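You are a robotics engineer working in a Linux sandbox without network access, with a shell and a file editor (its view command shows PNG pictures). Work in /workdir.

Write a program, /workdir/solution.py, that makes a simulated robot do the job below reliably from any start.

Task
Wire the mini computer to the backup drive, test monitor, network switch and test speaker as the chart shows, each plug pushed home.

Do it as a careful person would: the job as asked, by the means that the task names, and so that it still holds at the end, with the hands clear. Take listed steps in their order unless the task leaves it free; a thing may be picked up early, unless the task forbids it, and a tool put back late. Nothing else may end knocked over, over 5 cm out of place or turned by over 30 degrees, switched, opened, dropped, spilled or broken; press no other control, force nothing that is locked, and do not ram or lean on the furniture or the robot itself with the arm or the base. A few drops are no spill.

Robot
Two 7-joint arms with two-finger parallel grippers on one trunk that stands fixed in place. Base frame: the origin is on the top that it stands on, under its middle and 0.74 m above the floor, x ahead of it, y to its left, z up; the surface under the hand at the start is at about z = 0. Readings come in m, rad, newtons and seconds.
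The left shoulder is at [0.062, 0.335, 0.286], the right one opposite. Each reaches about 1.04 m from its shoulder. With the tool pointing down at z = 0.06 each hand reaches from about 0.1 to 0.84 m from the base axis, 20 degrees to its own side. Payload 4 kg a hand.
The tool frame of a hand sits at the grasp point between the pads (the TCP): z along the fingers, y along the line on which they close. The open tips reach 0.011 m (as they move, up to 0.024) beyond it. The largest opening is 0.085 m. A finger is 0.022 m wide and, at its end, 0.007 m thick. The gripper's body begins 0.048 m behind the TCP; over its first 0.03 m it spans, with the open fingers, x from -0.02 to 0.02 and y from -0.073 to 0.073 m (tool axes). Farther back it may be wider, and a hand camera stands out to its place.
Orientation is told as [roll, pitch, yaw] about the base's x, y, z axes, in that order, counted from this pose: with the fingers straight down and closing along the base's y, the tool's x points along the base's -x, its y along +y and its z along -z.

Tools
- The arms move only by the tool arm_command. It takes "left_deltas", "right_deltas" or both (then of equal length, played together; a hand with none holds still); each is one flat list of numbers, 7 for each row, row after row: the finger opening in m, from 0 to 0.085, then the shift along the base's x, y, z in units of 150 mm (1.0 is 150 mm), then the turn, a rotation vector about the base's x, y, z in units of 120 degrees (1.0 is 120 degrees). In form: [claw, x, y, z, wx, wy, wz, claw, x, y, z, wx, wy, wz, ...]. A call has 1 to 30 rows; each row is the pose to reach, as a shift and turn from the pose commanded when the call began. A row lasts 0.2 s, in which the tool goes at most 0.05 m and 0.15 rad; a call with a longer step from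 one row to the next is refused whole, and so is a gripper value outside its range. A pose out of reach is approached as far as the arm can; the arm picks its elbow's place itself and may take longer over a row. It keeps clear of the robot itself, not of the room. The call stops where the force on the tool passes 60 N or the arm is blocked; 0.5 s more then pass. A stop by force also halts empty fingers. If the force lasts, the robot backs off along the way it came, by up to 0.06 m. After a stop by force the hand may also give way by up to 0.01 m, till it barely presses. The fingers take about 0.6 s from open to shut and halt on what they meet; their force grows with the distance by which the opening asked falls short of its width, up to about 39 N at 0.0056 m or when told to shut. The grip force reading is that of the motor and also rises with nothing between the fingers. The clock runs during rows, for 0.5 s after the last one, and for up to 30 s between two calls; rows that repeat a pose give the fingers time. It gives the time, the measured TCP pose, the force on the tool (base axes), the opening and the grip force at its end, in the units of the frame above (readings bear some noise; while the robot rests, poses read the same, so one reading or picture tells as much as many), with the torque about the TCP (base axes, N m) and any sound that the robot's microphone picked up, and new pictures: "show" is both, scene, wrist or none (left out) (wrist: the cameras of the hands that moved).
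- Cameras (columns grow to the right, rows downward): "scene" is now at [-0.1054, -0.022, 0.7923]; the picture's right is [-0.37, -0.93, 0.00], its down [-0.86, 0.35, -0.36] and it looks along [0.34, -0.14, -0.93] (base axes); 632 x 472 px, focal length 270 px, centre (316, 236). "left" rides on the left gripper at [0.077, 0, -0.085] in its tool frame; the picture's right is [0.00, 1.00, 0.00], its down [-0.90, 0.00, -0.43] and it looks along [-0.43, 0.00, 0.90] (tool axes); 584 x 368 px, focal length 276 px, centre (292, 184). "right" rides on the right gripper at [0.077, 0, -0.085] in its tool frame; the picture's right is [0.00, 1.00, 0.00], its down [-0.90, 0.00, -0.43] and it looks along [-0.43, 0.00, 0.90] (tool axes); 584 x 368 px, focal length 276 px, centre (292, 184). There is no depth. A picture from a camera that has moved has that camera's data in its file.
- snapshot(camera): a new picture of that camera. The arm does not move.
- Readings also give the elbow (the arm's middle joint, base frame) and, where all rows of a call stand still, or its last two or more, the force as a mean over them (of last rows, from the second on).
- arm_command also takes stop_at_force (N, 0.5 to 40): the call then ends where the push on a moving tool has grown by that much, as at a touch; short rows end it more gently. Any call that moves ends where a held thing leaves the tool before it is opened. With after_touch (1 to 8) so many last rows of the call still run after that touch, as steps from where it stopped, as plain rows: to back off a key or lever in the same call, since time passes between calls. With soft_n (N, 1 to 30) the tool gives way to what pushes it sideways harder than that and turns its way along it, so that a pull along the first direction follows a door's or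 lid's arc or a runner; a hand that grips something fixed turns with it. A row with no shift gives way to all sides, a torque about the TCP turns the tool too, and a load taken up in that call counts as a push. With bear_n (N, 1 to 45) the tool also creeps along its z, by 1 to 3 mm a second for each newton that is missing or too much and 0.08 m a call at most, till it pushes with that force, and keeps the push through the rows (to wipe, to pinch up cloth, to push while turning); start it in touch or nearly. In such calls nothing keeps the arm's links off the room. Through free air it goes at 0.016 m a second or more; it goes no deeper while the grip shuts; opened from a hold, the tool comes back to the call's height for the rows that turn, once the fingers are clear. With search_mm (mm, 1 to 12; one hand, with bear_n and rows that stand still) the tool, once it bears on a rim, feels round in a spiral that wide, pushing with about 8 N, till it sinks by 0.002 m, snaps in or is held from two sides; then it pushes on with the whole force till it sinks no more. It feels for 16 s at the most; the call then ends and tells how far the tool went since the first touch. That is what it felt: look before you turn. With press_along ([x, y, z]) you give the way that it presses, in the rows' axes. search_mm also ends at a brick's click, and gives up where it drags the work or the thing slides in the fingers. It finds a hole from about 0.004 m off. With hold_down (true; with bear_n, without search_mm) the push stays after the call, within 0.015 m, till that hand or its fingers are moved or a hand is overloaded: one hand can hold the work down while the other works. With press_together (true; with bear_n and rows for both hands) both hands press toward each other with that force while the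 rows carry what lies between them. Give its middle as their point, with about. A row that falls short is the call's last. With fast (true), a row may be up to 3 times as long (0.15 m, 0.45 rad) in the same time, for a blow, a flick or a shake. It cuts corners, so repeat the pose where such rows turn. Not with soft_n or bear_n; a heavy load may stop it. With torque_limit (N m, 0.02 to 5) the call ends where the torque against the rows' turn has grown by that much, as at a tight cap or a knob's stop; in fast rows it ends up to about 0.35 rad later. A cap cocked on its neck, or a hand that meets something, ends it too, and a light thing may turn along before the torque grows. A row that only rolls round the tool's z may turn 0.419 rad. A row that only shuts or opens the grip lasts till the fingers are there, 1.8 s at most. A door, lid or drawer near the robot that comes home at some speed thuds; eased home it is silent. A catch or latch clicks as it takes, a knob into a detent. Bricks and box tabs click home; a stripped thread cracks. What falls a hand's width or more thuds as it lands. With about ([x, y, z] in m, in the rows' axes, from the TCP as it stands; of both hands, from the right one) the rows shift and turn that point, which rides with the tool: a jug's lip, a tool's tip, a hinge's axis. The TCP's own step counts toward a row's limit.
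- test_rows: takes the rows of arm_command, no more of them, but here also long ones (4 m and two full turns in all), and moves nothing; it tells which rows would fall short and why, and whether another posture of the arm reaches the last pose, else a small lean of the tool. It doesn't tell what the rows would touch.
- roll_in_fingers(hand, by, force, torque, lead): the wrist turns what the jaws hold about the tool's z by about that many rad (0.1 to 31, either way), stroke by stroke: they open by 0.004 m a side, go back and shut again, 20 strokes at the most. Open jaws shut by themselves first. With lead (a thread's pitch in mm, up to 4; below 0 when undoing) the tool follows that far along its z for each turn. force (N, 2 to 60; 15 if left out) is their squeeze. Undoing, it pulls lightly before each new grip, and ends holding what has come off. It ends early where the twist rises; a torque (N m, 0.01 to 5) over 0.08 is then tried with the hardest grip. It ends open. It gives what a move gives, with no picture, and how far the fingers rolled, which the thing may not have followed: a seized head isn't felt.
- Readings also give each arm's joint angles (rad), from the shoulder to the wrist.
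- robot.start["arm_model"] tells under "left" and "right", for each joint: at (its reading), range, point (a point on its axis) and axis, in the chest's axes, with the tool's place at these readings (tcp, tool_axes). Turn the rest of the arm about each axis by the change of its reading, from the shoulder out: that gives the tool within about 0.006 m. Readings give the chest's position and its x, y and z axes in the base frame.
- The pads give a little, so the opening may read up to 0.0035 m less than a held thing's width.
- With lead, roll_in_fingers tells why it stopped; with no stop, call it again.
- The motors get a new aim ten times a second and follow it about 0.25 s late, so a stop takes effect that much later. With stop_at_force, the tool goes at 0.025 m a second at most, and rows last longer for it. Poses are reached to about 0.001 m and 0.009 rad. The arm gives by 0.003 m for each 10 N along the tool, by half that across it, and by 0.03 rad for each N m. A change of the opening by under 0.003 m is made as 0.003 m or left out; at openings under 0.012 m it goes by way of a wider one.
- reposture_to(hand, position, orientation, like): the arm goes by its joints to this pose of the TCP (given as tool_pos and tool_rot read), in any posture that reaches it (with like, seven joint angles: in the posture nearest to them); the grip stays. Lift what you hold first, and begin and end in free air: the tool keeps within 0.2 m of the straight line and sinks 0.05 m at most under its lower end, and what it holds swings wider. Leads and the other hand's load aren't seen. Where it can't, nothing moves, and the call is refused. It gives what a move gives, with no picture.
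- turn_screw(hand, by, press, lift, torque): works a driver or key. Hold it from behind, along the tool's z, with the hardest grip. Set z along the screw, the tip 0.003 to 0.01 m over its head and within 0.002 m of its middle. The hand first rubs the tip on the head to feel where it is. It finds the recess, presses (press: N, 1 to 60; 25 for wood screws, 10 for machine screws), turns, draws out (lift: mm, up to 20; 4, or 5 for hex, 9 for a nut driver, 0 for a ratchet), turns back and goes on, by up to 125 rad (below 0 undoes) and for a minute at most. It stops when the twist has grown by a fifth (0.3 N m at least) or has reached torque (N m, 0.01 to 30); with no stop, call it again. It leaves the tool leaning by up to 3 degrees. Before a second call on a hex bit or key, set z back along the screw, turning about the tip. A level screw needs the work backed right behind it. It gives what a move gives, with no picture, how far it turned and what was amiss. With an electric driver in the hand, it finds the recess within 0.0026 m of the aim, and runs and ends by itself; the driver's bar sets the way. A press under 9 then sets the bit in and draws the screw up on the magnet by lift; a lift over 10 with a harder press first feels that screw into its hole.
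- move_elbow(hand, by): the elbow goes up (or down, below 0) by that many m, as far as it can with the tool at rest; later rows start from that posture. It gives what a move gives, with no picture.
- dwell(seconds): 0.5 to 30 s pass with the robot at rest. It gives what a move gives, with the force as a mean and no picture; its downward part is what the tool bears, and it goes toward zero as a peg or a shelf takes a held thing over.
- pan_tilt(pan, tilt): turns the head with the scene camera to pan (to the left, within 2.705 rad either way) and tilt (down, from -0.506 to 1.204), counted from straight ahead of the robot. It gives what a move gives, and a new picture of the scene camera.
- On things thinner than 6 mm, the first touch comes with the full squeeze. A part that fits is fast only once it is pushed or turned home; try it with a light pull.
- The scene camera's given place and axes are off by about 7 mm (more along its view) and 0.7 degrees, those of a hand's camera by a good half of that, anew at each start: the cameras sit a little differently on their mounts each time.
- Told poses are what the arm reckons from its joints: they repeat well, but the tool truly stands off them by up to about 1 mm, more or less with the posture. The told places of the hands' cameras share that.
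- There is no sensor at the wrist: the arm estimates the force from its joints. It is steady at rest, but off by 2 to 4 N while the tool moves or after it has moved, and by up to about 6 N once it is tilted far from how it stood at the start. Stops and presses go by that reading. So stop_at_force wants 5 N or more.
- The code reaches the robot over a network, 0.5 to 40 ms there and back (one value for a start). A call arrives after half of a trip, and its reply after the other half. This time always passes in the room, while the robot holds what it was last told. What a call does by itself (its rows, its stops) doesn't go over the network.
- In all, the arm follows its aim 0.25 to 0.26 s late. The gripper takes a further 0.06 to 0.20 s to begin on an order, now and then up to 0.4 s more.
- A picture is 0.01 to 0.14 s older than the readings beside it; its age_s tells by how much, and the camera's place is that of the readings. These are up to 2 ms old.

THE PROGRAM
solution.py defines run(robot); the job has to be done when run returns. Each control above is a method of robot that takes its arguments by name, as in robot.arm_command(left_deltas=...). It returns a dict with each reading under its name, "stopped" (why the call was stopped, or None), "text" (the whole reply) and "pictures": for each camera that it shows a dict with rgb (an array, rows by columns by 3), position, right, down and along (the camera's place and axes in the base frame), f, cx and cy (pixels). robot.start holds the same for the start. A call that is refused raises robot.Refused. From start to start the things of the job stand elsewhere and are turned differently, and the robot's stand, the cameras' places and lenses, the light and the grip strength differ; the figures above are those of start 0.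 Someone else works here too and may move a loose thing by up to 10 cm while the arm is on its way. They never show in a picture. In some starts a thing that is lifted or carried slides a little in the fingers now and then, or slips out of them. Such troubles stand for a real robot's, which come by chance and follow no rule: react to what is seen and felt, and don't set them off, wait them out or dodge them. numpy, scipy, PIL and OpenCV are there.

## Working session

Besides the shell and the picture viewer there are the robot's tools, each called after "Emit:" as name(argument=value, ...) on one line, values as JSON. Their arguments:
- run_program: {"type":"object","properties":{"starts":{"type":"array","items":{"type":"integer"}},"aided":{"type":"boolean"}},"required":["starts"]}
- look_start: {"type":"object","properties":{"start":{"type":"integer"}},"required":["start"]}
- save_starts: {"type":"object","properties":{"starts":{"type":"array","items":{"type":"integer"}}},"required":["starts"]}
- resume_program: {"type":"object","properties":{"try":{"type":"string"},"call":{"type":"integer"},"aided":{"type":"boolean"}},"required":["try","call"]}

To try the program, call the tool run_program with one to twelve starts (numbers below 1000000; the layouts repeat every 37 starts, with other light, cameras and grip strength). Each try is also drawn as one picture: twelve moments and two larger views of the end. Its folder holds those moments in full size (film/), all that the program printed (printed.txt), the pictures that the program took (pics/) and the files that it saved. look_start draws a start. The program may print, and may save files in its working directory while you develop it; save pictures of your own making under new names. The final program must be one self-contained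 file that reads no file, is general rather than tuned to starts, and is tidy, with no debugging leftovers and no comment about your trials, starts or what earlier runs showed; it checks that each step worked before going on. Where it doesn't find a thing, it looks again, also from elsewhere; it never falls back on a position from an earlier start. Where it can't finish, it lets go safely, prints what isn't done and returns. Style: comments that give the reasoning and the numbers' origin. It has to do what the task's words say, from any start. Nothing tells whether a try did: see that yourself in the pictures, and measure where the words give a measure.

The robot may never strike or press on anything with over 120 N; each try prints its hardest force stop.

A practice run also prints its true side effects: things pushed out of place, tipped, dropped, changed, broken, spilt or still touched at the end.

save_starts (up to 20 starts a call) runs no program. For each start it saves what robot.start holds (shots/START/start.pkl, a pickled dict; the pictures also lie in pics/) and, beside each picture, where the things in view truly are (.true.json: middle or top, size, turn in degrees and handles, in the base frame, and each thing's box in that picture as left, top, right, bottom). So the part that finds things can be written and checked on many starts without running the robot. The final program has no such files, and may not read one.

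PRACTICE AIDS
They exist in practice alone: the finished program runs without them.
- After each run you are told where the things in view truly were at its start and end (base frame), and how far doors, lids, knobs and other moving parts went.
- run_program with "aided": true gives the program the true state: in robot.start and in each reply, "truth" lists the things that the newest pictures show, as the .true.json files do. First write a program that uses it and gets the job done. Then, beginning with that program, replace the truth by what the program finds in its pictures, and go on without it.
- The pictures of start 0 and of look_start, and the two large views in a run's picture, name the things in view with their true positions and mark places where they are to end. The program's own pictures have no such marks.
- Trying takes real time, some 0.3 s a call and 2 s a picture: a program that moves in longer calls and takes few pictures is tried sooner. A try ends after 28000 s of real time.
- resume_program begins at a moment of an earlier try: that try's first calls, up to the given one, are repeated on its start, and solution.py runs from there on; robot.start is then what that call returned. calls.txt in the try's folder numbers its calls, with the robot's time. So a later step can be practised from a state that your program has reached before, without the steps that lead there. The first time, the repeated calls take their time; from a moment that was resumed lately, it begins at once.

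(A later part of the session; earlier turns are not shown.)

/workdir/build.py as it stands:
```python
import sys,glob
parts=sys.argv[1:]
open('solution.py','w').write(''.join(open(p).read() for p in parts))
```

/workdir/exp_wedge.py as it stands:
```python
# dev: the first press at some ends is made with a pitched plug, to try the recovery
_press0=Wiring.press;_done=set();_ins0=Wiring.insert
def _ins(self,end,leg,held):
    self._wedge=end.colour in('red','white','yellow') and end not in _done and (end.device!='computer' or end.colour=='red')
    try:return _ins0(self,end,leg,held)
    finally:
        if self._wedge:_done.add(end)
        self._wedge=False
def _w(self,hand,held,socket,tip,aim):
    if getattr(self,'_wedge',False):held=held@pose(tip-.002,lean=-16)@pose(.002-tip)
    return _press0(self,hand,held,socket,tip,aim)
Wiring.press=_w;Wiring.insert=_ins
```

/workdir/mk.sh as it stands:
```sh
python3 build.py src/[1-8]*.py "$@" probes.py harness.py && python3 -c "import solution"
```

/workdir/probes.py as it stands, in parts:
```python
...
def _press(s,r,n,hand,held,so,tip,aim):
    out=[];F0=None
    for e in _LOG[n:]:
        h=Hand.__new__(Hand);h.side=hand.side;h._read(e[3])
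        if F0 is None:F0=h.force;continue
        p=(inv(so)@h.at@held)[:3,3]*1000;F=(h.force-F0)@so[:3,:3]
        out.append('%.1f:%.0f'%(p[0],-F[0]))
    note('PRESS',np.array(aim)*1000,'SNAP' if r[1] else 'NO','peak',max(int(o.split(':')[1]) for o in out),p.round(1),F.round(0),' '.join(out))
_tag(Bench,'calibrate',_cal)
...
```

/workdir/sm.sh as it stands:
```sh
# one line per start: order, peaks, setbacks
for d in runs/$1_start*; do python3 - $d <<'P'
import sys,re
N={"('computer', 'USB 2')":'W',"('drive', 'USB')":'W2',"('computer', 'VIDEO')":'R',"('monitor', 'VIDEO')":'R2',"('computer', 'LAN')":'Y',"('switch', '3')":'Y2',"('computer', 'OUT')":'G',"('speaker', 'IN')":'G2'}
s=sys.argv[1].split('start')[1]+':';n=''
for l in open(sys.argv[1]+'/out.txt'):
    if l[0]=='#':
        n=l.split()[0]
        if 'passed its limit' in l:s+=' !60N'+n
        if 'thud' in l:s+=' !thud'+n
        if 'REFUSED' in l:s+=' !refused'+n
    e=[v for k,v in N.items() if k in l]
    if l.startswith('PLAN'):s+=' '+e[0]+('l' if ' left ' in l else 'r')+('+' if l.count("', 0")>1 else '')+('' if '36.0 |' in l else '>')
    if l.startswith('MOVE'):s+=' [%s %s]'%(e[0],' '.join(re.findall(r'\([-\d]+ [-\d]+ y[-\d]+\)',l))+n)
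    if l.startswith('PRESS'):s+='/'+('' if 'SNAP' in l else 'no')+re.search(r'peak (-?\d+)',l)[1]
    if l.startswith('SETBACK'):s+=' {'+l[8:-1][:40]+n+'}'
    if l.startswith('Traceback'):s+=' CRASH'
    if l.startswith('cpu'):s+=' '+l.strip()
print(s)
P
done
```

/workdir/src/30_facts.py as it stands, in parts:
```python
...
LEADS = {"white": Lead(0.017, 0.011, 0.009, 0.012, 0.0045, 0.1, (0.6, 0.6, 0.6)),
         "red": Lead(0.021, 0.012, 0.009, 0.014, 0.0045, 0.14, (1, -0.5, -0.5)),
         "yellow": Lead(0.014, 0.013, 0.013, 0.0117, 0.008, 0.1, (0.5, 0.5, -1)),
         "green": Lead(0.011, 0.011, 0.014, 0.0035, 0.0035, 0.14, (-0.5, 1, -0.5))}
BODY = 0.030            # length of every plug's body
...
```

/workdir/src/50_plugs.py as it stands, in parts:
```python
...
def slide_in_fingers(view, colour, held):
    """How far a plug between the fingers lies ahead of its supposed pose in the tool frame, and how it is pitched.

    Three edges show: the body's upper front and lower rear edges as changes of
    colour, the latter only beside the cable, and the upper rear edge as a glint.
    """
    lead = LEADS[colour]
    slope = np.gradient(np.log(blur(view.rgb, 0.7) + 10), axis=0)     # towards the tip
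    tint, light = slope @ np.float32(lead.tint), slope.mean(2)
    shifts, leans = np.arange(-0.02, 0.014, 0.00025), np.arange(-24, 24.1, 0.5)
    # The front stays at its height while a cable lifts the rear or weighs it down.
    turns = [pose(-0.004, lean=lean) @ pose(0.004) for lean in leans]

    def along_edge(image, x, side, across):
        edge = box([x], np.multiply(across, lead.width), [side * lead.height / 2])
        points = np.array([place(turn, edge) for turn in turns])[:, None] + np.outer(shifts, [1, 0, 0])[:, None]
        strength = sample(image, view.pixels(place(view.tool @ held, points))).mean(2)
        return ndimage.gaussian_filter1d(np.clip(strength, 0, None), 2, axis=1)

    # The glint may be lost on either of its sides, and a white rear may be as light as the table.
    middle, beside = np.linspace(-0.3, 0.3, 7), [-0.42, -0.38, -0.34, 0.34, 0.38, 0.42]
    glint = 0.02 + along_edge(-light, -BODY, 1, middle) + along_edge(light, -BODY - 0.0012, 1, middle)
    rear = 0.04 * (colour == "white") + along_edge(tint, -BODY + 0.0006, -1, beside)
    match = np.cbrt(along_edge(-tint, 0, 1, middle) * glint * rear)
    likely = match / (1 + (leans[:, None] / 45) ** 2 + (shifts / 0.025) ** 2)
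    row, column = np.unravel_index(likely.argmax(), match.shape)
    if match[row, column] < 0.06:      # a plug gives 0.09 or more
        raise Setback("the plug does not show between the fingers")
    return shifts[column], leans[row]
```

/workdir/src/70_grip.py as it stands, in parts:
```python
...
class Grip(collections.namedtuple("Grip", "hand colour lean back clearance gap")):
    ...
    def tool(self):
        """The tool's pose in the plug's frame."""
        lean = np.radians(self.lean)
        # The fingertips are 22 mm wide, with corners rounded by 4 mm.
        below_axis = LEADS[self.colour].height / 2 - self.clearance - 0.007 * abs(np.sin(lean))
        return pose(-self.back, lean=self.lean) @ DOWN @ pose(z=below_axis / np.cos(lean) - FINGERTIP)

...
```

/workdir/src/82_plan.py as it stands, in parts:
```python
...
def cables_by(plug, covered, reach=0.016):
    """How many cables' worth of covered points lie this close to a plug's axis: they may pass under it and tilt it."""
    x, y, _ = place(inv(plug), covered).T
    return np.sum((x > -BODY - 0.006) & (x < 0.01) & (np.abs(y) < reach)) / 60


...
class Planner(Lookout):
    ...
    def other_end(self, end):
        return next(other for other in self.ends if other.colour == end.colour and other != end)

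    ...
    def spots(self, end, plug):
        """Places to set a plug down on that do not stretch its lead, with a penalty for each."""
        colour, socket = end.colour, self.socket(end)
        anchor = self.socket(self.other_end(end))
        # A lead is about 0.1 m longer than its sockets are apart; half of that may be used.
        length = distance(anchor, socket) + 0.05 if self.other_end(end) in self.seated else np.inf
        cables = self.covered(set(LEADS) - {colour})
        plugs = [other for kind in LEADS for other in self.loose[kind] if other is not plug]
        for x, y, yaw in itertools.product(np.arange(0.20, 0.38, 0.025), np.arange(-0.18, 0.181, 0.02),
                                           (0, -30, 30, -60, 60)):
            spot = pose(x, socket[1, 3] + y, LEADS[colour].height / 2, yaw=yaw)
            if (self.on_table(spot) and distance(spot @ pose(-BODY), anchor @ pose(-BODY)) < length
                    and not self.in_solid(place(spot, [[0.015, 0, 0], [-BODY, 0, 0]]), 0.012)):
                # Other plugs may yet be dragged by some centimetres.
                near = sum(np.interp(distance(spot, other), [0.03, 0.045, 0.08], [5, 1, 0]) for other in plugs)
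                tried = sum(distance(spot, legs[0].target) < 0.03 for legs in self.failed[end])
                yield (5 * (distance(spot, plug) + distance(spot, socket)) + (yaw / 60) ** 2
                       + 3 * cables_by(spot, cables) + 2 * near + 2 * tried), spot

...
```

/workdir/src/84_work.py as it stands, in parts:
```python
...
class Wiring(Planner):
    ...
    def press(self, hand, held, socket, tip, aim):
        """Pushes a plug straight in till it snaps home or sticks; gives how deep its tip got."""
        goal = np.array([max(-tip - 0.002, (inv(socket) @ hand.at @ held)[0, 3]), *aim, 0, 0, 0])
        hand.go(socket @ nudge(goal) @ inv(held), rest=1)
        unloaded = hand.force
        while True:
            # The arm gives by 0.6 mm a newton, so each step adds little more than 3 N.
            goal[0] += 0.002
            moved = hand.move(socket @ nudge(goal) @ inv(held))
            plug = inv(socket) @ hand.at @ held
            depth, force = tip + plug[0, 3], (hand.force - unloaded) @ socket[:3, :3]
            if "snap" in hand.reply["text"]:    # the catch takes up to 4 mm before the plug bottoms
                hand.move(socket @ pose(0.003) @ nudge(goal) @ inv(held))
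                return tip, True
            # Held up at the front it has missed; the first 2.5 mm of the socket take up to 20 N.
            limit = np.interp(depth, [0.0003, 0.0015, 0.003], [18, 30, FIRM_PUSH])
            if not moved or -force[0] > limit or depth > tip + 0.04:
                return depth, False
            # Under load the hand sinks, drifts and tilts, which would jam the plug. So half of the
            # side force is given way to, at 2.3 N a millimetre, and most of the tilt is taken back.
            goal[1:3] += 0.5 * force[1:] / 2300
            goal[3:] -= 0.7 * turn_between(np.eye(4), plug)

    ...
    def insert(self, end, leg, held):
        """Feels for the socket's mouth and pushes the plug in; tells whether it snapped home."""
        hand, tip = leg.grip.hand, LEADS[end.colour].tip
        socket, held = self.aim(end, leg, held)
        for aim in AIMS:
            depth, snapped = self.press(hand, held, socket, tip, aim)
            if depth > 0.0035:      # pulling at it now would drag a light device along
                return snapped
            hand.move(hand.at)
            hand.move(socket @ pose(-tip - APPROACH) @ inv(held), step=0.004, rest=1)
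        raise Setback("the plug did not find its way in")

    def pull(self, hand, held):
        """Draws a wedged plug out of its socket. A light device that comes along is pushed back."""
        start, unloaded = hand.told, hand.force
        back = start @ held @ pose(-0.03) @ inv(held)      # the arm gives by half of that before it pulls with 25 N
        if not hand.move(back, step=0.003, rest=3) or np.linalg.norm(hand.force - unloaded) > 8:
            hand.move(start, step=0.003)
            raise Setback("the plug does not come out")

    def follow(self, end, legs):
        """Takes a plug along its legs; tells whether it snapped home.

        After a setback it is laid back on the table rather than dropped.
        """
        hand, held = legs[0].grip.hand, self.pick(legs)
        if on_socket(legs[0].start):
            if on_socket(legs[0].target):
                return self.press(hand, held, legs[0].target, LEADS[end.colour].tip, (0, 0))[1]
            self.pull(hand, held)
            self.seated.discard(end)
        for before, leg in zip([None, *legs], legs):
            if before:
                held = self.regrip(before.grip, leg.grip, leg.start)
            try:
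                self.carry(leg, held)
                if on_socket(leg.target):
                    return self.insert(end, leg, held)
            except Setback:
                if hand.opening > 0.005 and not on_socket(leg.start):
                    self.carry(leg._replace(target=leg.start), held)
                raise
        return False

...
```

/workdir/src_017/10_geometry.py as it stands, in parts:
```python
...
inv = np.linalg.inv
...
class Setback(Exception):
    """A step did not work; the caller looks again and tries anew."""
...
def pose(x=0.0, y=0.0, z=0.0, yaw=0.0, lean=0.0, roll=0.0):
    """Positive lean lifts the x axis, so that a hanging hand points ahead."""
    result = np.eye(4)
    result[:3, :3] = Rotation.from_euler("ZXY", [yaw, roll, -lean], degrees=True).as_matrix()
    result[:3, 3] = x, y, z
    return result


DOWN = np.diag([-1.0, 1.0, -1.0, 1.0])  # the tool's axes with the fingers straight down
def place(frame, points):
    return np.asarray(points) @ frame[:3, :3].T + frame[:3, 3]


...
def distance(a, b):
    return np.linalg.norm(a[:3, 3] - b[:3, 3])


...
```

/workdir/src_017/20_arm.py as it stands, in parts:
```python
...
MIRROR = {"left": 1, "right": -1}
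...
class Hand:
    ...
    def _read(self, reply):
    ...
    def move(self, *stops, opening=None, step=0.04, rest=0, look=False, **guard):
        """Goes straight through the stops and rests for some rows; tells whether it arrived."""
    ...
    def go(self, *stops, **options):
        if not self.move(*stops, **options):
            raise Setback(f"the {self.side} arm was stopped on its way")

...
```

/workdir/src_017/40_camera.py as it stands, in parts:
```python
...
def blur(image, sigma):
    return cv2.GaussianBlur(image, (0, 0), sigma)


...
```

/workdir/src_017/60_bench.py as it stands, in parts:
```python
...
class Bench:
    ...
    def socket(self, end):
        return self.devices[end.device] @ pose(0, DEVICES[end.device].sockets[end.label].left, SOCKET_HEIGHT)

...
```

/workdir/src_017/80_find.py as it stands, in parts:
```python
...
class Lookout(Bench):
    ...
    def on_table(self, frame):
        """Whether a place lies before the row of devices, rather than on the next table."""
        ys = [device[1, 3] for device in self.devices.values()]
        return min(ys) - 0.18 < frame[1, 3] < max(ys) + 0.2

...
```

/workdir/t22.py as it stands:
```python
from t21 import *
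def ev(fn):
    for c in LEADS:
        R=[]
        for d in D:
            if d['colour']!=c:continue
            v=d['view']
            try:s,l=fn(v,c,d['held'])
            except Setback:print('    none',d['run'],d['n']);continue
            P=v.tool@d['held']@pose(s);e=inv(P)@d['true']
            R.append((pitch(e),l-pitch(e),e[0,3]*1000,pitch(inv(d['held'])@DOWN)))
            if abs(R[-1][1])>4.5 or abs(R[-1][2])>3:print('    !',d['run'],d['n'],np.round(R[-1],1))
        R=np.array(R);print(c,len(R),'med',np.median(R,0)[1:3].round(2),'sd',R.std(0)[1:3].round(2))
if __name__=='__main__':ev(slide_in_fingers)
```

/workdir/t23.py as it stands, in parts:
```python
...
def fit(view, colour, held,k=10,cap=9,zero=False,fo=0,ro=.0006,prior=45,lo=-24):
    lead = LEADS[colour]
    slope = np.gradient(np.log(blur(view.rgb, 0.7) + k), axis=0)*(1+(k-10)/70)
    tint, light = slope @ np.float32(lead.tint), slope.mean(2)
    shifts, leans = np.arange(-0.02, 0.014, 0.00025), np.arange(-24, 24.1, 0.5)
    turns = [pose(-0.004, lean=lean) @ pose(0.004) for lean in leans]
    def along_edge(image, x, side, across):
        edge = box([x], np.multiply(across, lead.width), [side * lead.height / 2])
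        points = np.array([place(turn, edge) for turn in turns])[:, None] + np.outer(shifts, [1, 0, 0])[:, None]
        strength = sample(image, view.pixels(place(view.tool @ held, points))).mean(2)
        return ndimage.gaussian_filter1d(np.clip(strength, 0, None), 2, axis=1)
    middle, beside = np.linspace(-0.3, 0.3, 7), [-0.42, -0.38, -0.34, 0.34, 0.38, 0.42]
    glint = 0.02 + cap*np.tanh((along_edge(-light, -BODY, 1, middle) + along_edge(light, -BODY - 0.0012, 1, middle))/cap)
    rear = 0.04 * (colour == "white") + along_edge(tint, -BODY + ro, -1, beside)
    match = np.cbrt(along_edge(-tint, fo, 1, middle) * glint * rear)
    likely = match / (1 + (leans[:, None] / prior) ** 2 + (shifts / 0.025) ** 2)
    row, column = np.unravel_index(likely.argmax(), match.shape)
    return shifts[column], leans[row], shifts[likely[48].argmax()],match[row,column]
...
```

```bash
cd /workdir && cat > ed.py <<'E'
def sub(fn,a,b):
    fn=fn if fn.endswith('.py') and '/' in fn or fn in('probes.py','harness.py') else __import__('glob').glob('src/%s*'%fn)[0]
    s=open(fn).read();assert s.count(a)==1,(fn,a,s.count(a));open(fn,'w').write(s.replace(a,b))
E
python3 - <<'E'
from ed import sub
sub('50','np.log(blur(view.rgb, 0.7) + 10), axis=0)     # towards the tip','np.log(blur(view.rgb, 0.7) + 40), axis=0)     # towards the tip')
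sub('50','''    shifts, leans = np.arange(-0.02, 0.014, 0.00025), np.arange(-24, 24.1, 0.5)
''','''    # A white rear in shadow passes for the table and would seem raised; but that lead lies lowest.
    shifts, leans = np.arange(-0.02, 0.014, 0.00025), np.arange(-5 if colour == "white" else -24, 24.1, 0.5)
''')
sub('50','''    # The glint may be lost on either of its sides, and a white rear may be as light as the table.
''','''    # The glint may be lost on either of its sides, and the lower edge of white altogether.
''')
sub('50','''    glint = 0.02 + along_edge(-light, -BODY, 1, middle) + along_edge(light, -BODY - 0.0012, 1, middle)
    rear = 0.04 * (colour == "white") + along_edge(tint, -BODY + 0.0006, -1, beside)
    match = np.cbrt(along_edge(-tint, 0, 1, middle) * glint * rear)
    likely = match / (1 + (leans[:, None] / 45) ** 2 + (shifts / 0.025) ** 2)
    row, column = np.unravel_index(likely.argmax(), match.shape)
    if match[row, column] < 0.06:      # a plug gives 0.09 or more
        raise Setback("the plug does not show between the fingers")
    return shifts[column], leans[row]
''','''    glint = along_edge(-light, -BODY, 1, middle) + along_edge(light, -BODY - 0.0012, 1, middle)
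    rear = along_edge(tint, -BODY + 0.0006, -1, beside) + 0.03 * (colour == "white")
    match = np.cbrt(along_edge(-tint, 0, 1, middle) * np.clip(glint + 0.015, 0, 0.1) * rear)
    if match.max() < 0.03:      # a plug gives 0.055 or more
        raise Setback("the plug does not show between the fingers")
    match /= 1 + (leans[:, None] / 45) ** 2 + (shifts / 0.025) ** 2     # small slides are the likelier
    # Seen from far behind, shift and pitch look much alike, so the shift is that of a level plug.
    return shifts[match[leans == 0].argmax()], leans[match.max(1).argmax()]
''')
sub('82','''    """How many cables' worth of covered points lie this close to a plug's axis: they may pass under it and tilt it."""
    x, y, _ = place(inv(plug), covered).T
    return np.sum((x > -BODY - 0.006) & (x < 0.01) & (np.abs(y) < reach)) / 60
''','''    """How many cables' worth of covered points lie this close to a body's axis: they may pass under it and tilt it.

    The plug's metal tip is left out, as it passes for white.
    """
    x, y, _ = place(inv(plug), covered).T
    return np.sum((x > -BODY - 0.006) & (x < -0.003) & (np.abs(y) < reach)) / 60
''')
sub('82','''        length = distance(anchor, socket) + 0.05 if self.other_end(end) in self.seated else np.inf
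''','''        span, tied = distance(anchor, socket), self.other_end(end) in self.seated
''')
sub('82','np.arange(0.20, 0.38, 0.025)','np.arange(0.20, 0.36, 0.025)')
sub('82','''            if (self.on_table(spot) and distance(spot @ pose(-BODY), anchor @ pose(-BODY)) < length
''','''            stretch = tied * (distance(spot @ pose(-BODY), anchor @ pose(-BODY)) - span)
            if (self.on_table(spot) and stretch < 0.05
''')
sub('82','''                yield (5 * (distance(spot, plug) + distance(spot, socket)) + (yaw / 60) ** 2
''','''                spring = 40 * max(-stretch - 0.015, 0) + (yaw / 60) ** 2 * (1 + tied)    # a bent lead pushes back
                yield (5 * (distance(spot, plug) + distance(spot, socket)) + spring
''')
sub('84','''        """Pushes a plug straight in till it snaps home or sticks; gives how deep its tip got."""
''','''        """Pushes a plug straight in till it snaps home or sticks; gives its tip's depth and which it was."""
''')
sub('84','''                return tip, True
''','''                return tip, "home"
''')
sub('84','''                return depth, False
''','''                return depth, "stuck"
            # A plug that goes in stays within 2 mm of the aim; one that is askew is levered farther.
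            if np.linalg.norm(plug[1:3, 3] - aim) > 0.004:
                return depth, "wedged"
''')
sub('84','''            depth, snapped = self.press(hand, held, socket, tip, aim)
            if depth > 0.0035:      # pulling at it now would drag a light device along
                return snapped
''','''            depth, outcome = self.press(hand, held, socket, tip, aim)
            if outcome == "wedged" and self.pull(hand, held):
                raise Setback("the plug went in askew")
            if depth > 0.0035:      # pulling at it now would drag a light device along
                return outcome == "home"
''')
sub('84','''        """Draws a wedged plug out of its socket. A light device that comes along is pushed back."""
        start, unloaded = hand.told, hand.force
        back = start @ held @ pose(-0.03) @ inv(held)      # the arm gives by half of that before it pulls with 25 N
        if not hand.move(back, step=0.003, rest=3) or np.linalg.norm(hand.force - unloaded) > 8:
            hand.move(start, step=0.003)
            raise Setback("the plug does not come out")
''','''        """Draws a wedged plug out and tells whether it came; a light device that follows is pushed back."""
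        hand.move(hand.at, rest=2)
        start, unloaded = hand.told, hand.force
        back = start @ held @ pose(-0.03) @ inv(held)      # the arm gives by half of that before it pulls with 25 N
        if hand.move(back, step=0.003, rest=3) and np.linalg.norm(hand.force - unloaded) < 8:
            return True
        hand.move(start, step=0.003)
        return False
''')
sub('84','''LEADS[end.colour].tip, (0, 0))[1]
            self.pull(hand, held)
''','''LEADS[end.colour].tip, (0, 0))[1] == "home"
            if not self.pull(hand, held):
                raise Setback("the plug does not come out")
''')
sub('probes.py',"'SNAP' if r[1] else 'NO'","'SNAP' if r[1]=='home' else 'NO '+r[1]")
E
python3 t22.py; sed -i 's/return _press0/return _press0/' exp_wedge.py; sh mk.sh exp_wedge.py
```

```text
white 41 med [ 0.06 -0.08] sd [0.69 0.94]
    ! 016_start0 236 [  0.1  -5.1  -0.4 -10. ]
    ! 017_start14 311 [ 19.2 -11.2   2.7  -0. ]
red 42 med [ 0.25 -0.23] sd [2.47 1.03]
yellow 36 med [-0.5   0.06] sd [0.63 0.63]
green 37 med [ 0.33 -0.33] sd [1.62 0.96]
```

Emit:
run_program(starts=[7,11], aided=true)

```text
start 7: the program ran to its end; ended at 1463 s after 772 calls; force stops 0; side effects: none; picture: runs/019_start7/film.png
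truly, at the start (base frame, m): white usb lead middle [0.23, 0.14, 0.003]; white plug middle [0.289, 0.068, 0.006], turned -99.0 degrees; white plug middle [0.31, 0.187, 0.006], turned -101.0 degrees; red video lead middle [0.229, 0.174, 0.003]; red plug middle [0.33, 0.01, 0.006], turned -95.0 degrees; red plug middle [0.35, 0.322, 0.006], turned -94.0 degrees; yellow network lead middle [0.208, -0.11, 0.005]; yellow plug middle [0.299, -0.06, 0.007], turned -103.0 degrees; yellow plug middle [0.263, -0.195, 0.007], turned -104.0 degrees; green audio lead middle [0.201, -0.191, 0.003]; green plug middle [0.315, -0.024, 0.006], turned -89.0 degrees; green plug middle [0.314, -0.36, 0.006], turned -90.0 degrees; backup drive middle [0.458, 0.181, 0.055], turned -90.0 degrees; test speaker middle [0.445, -0.352, 0.075], turned -94.0 degrees; test monitor middle [0.458, 0.334, 0.101], turned -90.0 degrees; network switch middle [0.44, -0.209, 0.031], turned -89.0 degrees
truly, at the end (base frame, m): white usb lead middle [0.318, 0.118, 0.033]; white plug middle [0.388, 0.054, 0.036], turned -90.0 degrees; white plug middle [0.388, 0.182, 0.036], turned -90.0 degrees; red video lead middle [0.283, 0.175, 0.015]; red plug middle [0.388, 0.014, 0.036], turned -90.0 degrees; red plug middle [0.388, 0.336, 0.036], turned -90.0 degrees; yellow network lead middle [0.314, -0.161, 0.028]; yellow plug middle [0.39, -0.096, 0.036], turned -90.0 degrees; yellow plug middle [0.39, -0.227, 0.035], turned -90.0 degrees; green audio lead middle [0.278, -0.19, 0.014]; green plug middle [0.391, -0.026, 0.036], turned -90.0 degrees; green plug middle [0.391, -0.355, 0.036], turned -90.0 degrees; test monitor middle [0.459, 0.336, 0.101], turned -90.0 degrees; backup drive middle [0.459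, 0.181, 0.055], turned -90.0 degrees; security module middle [0.232, -0.709, 0.019], turned -90.0 degrees; coin cell middle [0.28, -0.759, 0.014], turned -90.0 degrees
All plugs are home.

start 11: the program ran to its end; ended at 1409 s after 656 calls; force stops 0; side effects: none; picture: runs/019_start11/film.png
truly, at the start (base frame, m): white usb lead middle [0.154, -0.041, 0.003]; white plug middle [0.241, -0.076, 0.006], turned -72.0 degrees; white plug middle [0.203, 0.038, 0.006], turned -72.0 degrees; red video lead middle [0.097, -0.007, 0.003]; red plug middle [0.234, -0.14, 0.006], turned -79.0 degrees; red plug middle [0.175, 0.167, 0.006], turned -79.0 degrees; yellow network lead middle [0.168, -0.295, 0.003]; yellow plug middle [0.264, -0.257, 0.007], turned -112.0 degrees; yellow plug middle [0.213, -0.387, 0.007], turned -111.0 degrees; green audio lead middle [0.152, -0.353, 0.003]; green plug middle [0.259, -0.181, 0.006], turned -88.0 degrees; green plug middle [0.27, -0.517, 0.006], turned -88.0 degrees; test speaker middle [0.39, -0.512, 0.075], turned -95.0 degrees; backup drive middle [0.408, 0.031, 0.055], turned -90.0 degrees; wiring chart middle [0.615, -0.179, 0.133], turned -90.0 degrees; mini computer middle [0.384, -0.156, 0.032], turned -94.0 degrees
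truly, at the end (base frame, m): white usb lead middle [0.269, -0.032, 0.033]; white plug middle [0.338, -0.095, 0.036], turned -91.0 degrees; white plug middle [0.338, 0.032, 0.036], turned -90.0 degrees; red video lead middle [0.233, 0.025, 0.015]; red plug middle [0.338, -0.136, 0.036], turned -90.0 degrees; red plug middle [0.338, 0.186, 0.036], turned -90.0 degrees; yellow network lead middle [0.266, -0.316, 0.03]; yellow plug middle [0.341, -0.246, 0.036], turned -90.0 degrees; yellow plug middle [0.341, -0.386, 0.036], turned -89.0 degrees; green audio lead middle [0.23, -0.343, 0.014]; green plug middle [0.341, -0.176, 0.036], turned -90.0 degrees; green plug middle [0.341, -0.513, 0.036], turned -90.0 degrees; test monitor middle [0.409, 0.186, 0.101], turned -90.0 degrees; network card middle [0.217, -0.797, 0.04], turned -90.0 degrees; security module middle [0.182, -0.859, 0.019], turned -90.0 degrees; backup drive middle [0.409, 0.032, 0.055], turned -90.0 degrees
All plugs are home.
```

```bash
cd /workdir && sh sm.sh 019 | cut -c1-1500
```

```text
11: Wl/27 W2l/no46 {the plug went in askew#169} W2l/16 Rl/no42 {the plug went in askew#268} Rl/27 R2r/no42 {the plug went in askew#388} !refused#390 {the right arm was stopped on its way#391} R2r/22 Yl/22 Y2r+ {the right arm was stopped on its way#511} Y2r/18 Gl/13 G2r+/11 cpu 81
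7: Wr/18 W2l/no44 W2l/no30 [W2 (392 181 y-0) (350 181 y0)#216] Rl/no44 {the plug went in askew#278} Rl/23 R2r/no30/no25/no31/no29 {the plug went in askew#443} R2r/24 Yr/20 Y2l/no40 Y2l/37 Gl/12 G2l/19 W2l/18 cpu 92
```

```bash
cd /workdir; sed -n '/^#384 /,/^#392 /p' runs/019_start11/out.txt | cut -c1-330; echo; grep "^PLAN ('switch" runs/019_start11/out.txt | cut -c1-250; sed -n '/^#503 /,/^#512 /p' runs/019_start11/out.txt | cut -c1-300
```

```text
#384 arm r t782 (295.1 186.4 35.4 | y-0.1 l21.0 r0.0) F [-1.7 -0.7  0.1] o20.7 q [1.5 0.9 0.3 1.6 0.2 0.7 1.7] ey-0.01 
#385 arm r t790 (165.6 164.0 94.7 | y16.9 l5.3 r0.2) F [ 0.   1.6 -0.5] o20.7 q [1.4 0.7 0.  1.6 0.1 0.8 2. ] ey-0.07 
#386 arm r t794 (165.2 164.1 26.3 | y16.8 l5.1 r0.1) F [-0.8  0.3 -0.4] o20.7 q [1.4 0.8 0.  1.7 0.1 0.6 1.9] ey-0.04 
#387 arm r t795 (165.2 164.1 26.6 | y16.8 l5.1 r0.1) F [-0.9  0.3 -0.5] o20.7 q [1.4 0.8 0.  1.7 0.1 0.6 1.9] ey-0.04 
#388 arm r t796 (165.2 164.1 26.5 | y16.8 l5.1 r0.1) F [-1.1  0.2 -0.8] o29.6 q [1.4 0.8 0.  1.7 0.1 0.6 1.9] ey-0.04 
SETBACK the plug went in askew
#389 arm r t798 (212.2 69.5 270.3 | y16.8 l5.1 r0.2) F [-0.5  0.5 -0.5] o29.6 q [1.3 0.3 0.  1.7 0.1 1.2 2.2] ey-0.22 
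#390 reposture_to REFUSED it found no way there; nothing moved
#391 arm r t804 (130.4 -756.3 404.2 | y-38.8 l0.6 r0.0) F [ 0.6  1.4 -0.8] o29.6 q [ 1.  -0.9  1.2  1.2  0.9  2.1  3.1] ey-0.60  right hand out of reach, approached as far as the arm can: row 22 (row 22: joint 6, 7 at its end (1 is at the shoulder); short by 0.017 m and 0.017 rad)
SETBACK the right arm was stopped on its way
#392 rep r t808 (272.7 -71.3 270.5 | y0.3 l-14.7 r-0.1) F [0.3 1.1 0. ] o29.6 q [ 0.7  0.2 -0.   1.7 -0.2  1.4  2.5] ey-0.27 

PLAN ('switch', '3') right ((-20, 0.015, 0.001, 0.007), '(223 -394 y-42)', '(300.0 -386.6 6.5 | y-0.0 l-0.0 r0.0)', 0) ((-5, 0.02, 0.001, 0.007), '(300 -387 y0)', '(348.7 -386.6 36.0 | y1.2 l-0.0 r0.0)', 0) cpu 66
PLAN ('switch', '3') right ((-5, 0.02, 0.001, 0.007), '(304 -391 y-11)', '(348.2 -386.4 36.0 | y1.1 l-0.0 r0.0)', 0) cpu 73
#503 arm r t1045 (281.9 -386.4 25.6 | y0.1 l-5.1 r-0.1) F [0.9 0.4 0.8] o17.7 q [-0.9  0.8 -1.   2.5  1.3  0.7  2. ] ey-0.58 PIC
SHIFT 2.0 PITCH -3.0
#504 arm r t1046 (283.8 -387.0 25.4 | y0.1 l-5.2 r-0.1) F [0.1 0.5 1.1] o17.7 q [-0.9  0.8 -1.   2.4  1.3  0.7  2. ] ey-0.58 
#505 arm r t1047 (283.8 -386.9 25.4 | y0.1 l-5.2 r-0.1) F [0.2 0.6 1.1] o13.9 q [-0.9  0.8 -1.   2.4  1.3  0.7  2. ] ey-0.58 
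HELD (-0.1 0.0 0.2 | y-0.0 l0.2 r0.0) true (2.5 0.0 0.5 | y0.9 l0.0 r0.1)
#506 arm r t1054 (301.8 -387.0 54.5 | y1.0 l-5.1 r-0.1) F [-0.3  1.6 -0.4] o13.9 q [-1.   0.8 -1.1  2.4  1.1  0.8  2.2] ey-0.58 PIC
CARRIED true (2.5 -0.2 0.4 | y0.0 l-0.1 r0.1)
SHIFT 3.0 PITCH -2.0
#507 arm r t1055 (306.3 -387.9 49.2 | y1.3 l5.4 r0.2) F [ 0.9  1.1 -0.5] o13.9 q [-1.   0.7 -1.   2.5  1.4  0.6  1.9] ey-0.56  right hand out of reach, approached as far as the arm can: row 3 (row 3: joint 4 at its end (1 is at the shoulder); short by 0.003 m and 0.087 rad)
#508 arm r t1058 (282.0 -386.6 93.6 | y-0.3 l-5.1 r-0.1) F [ 0.8 -0.2 -1.2] o13.9 q [-1.1  0.7 -1.3  2.4  0.9  0.9  2.3] ey-0.56 
#509 arm r t1062 (281.6 -386.5 26.1 | y-0.3 l-5.1 r0.0) F [-0.1  0.9  0.5] o13.9 q [-0.9  0.8 -1.   2.5  1.2  0.7  2. ] ey-0.57 
#510 arm r t1063 (281.6 -386.5 26.0 | y-0.4 l-5.1 r-0.1) F [-0.1  0.9  0.5] o13.9 q [-0.9  0.8 -1.   2.5  1.2  0.7  2. ] ey-0.57 
#511 arm r t1064 (281.7 -386.5 26.0 | y-0.4 l-5.1 r-0.1) F [-0.2  0.8  0.6] o22.8 q [-0.9  0.8 -1.   2.5  1.2  0.7  2. ] ey-0.57 
SETBACK the right arm was stopped on its way
#512 arm r t1066 (293.0 -314.5 269.7 | y-0.4 l-4.9 r-0.4) F [-0.2  1.  -0.7] o22.8 q [-1.3  0.5 -1.8  2.   0.4  1.3  2.5] ey-0.51 
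```

```bash
cd /workdir && grep -c REFUSED runs/01[6789]_start*/out.txt | grep -v ":0"; python3 - <<'E'
from ed import sub
sub('20','''        angles = Rotation.from_matrix((tool @ DOWN)[:3, :3]).as_euler("xyz")
        try:
            self._read(self.robot.reposture_to(hand=self.side, position=tool[:3, 3].tolist(),
                                               orientation=angles.tolist(), like=joints.tolist()))
            self.told = self.at if self.reply["stopped"] else tool
        except self.robot.Refused:
            self.go(tool)       # in the present posture, then
''','''        ahead = pose(0.45, 0.2 * MIRROR[self.side], 0.35) @ DOWN      # a way round the arm's own base
        for stops in ([tool], [ahead, tool]):
            with contextlib.suppress(self.robot.Refused):
                for stop in stops:
                    angles = Rotation.from_matrix((stop @ DOWN)[:3, :3]).as_euler("xyz")
                    self._read(self.robot.reposture_to(hand=self.side, position=stop[:3, 3].tolist(),
                                                       orientation=angles.tolist(), like=joints.tolist()))
                    self.told = self.at if self.reply["stopped"] else stop
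                return
        self.go(tool)       # in the present posture, then
''')
sub('82','''        for x, y, yaw in itertools.product(np.arange(0.20, 0.36, 0.025), np.arange(-0.18, 0.181, 0.02),
                                           (0, -30, 30, -60, 60)):
            spot = pose(x, socket[1, 3] + y, LEADS[colour].height / 2, yaw=yaw)
''','''        for x, y, yaw in itertools.product(np.arange(-0.2, -0.049, 0.025), np.arange(-0.18, 0.181, 0.02),
                                           (0, -30, 30, -60, 60)):
            spot = pose(*socket[:2, 3] + [x, y], LEADS[colour].height / 2, yaw=yaw)
''')
E
sh mk.sh
```

```text
runs/019_start11/out.txt:1
```

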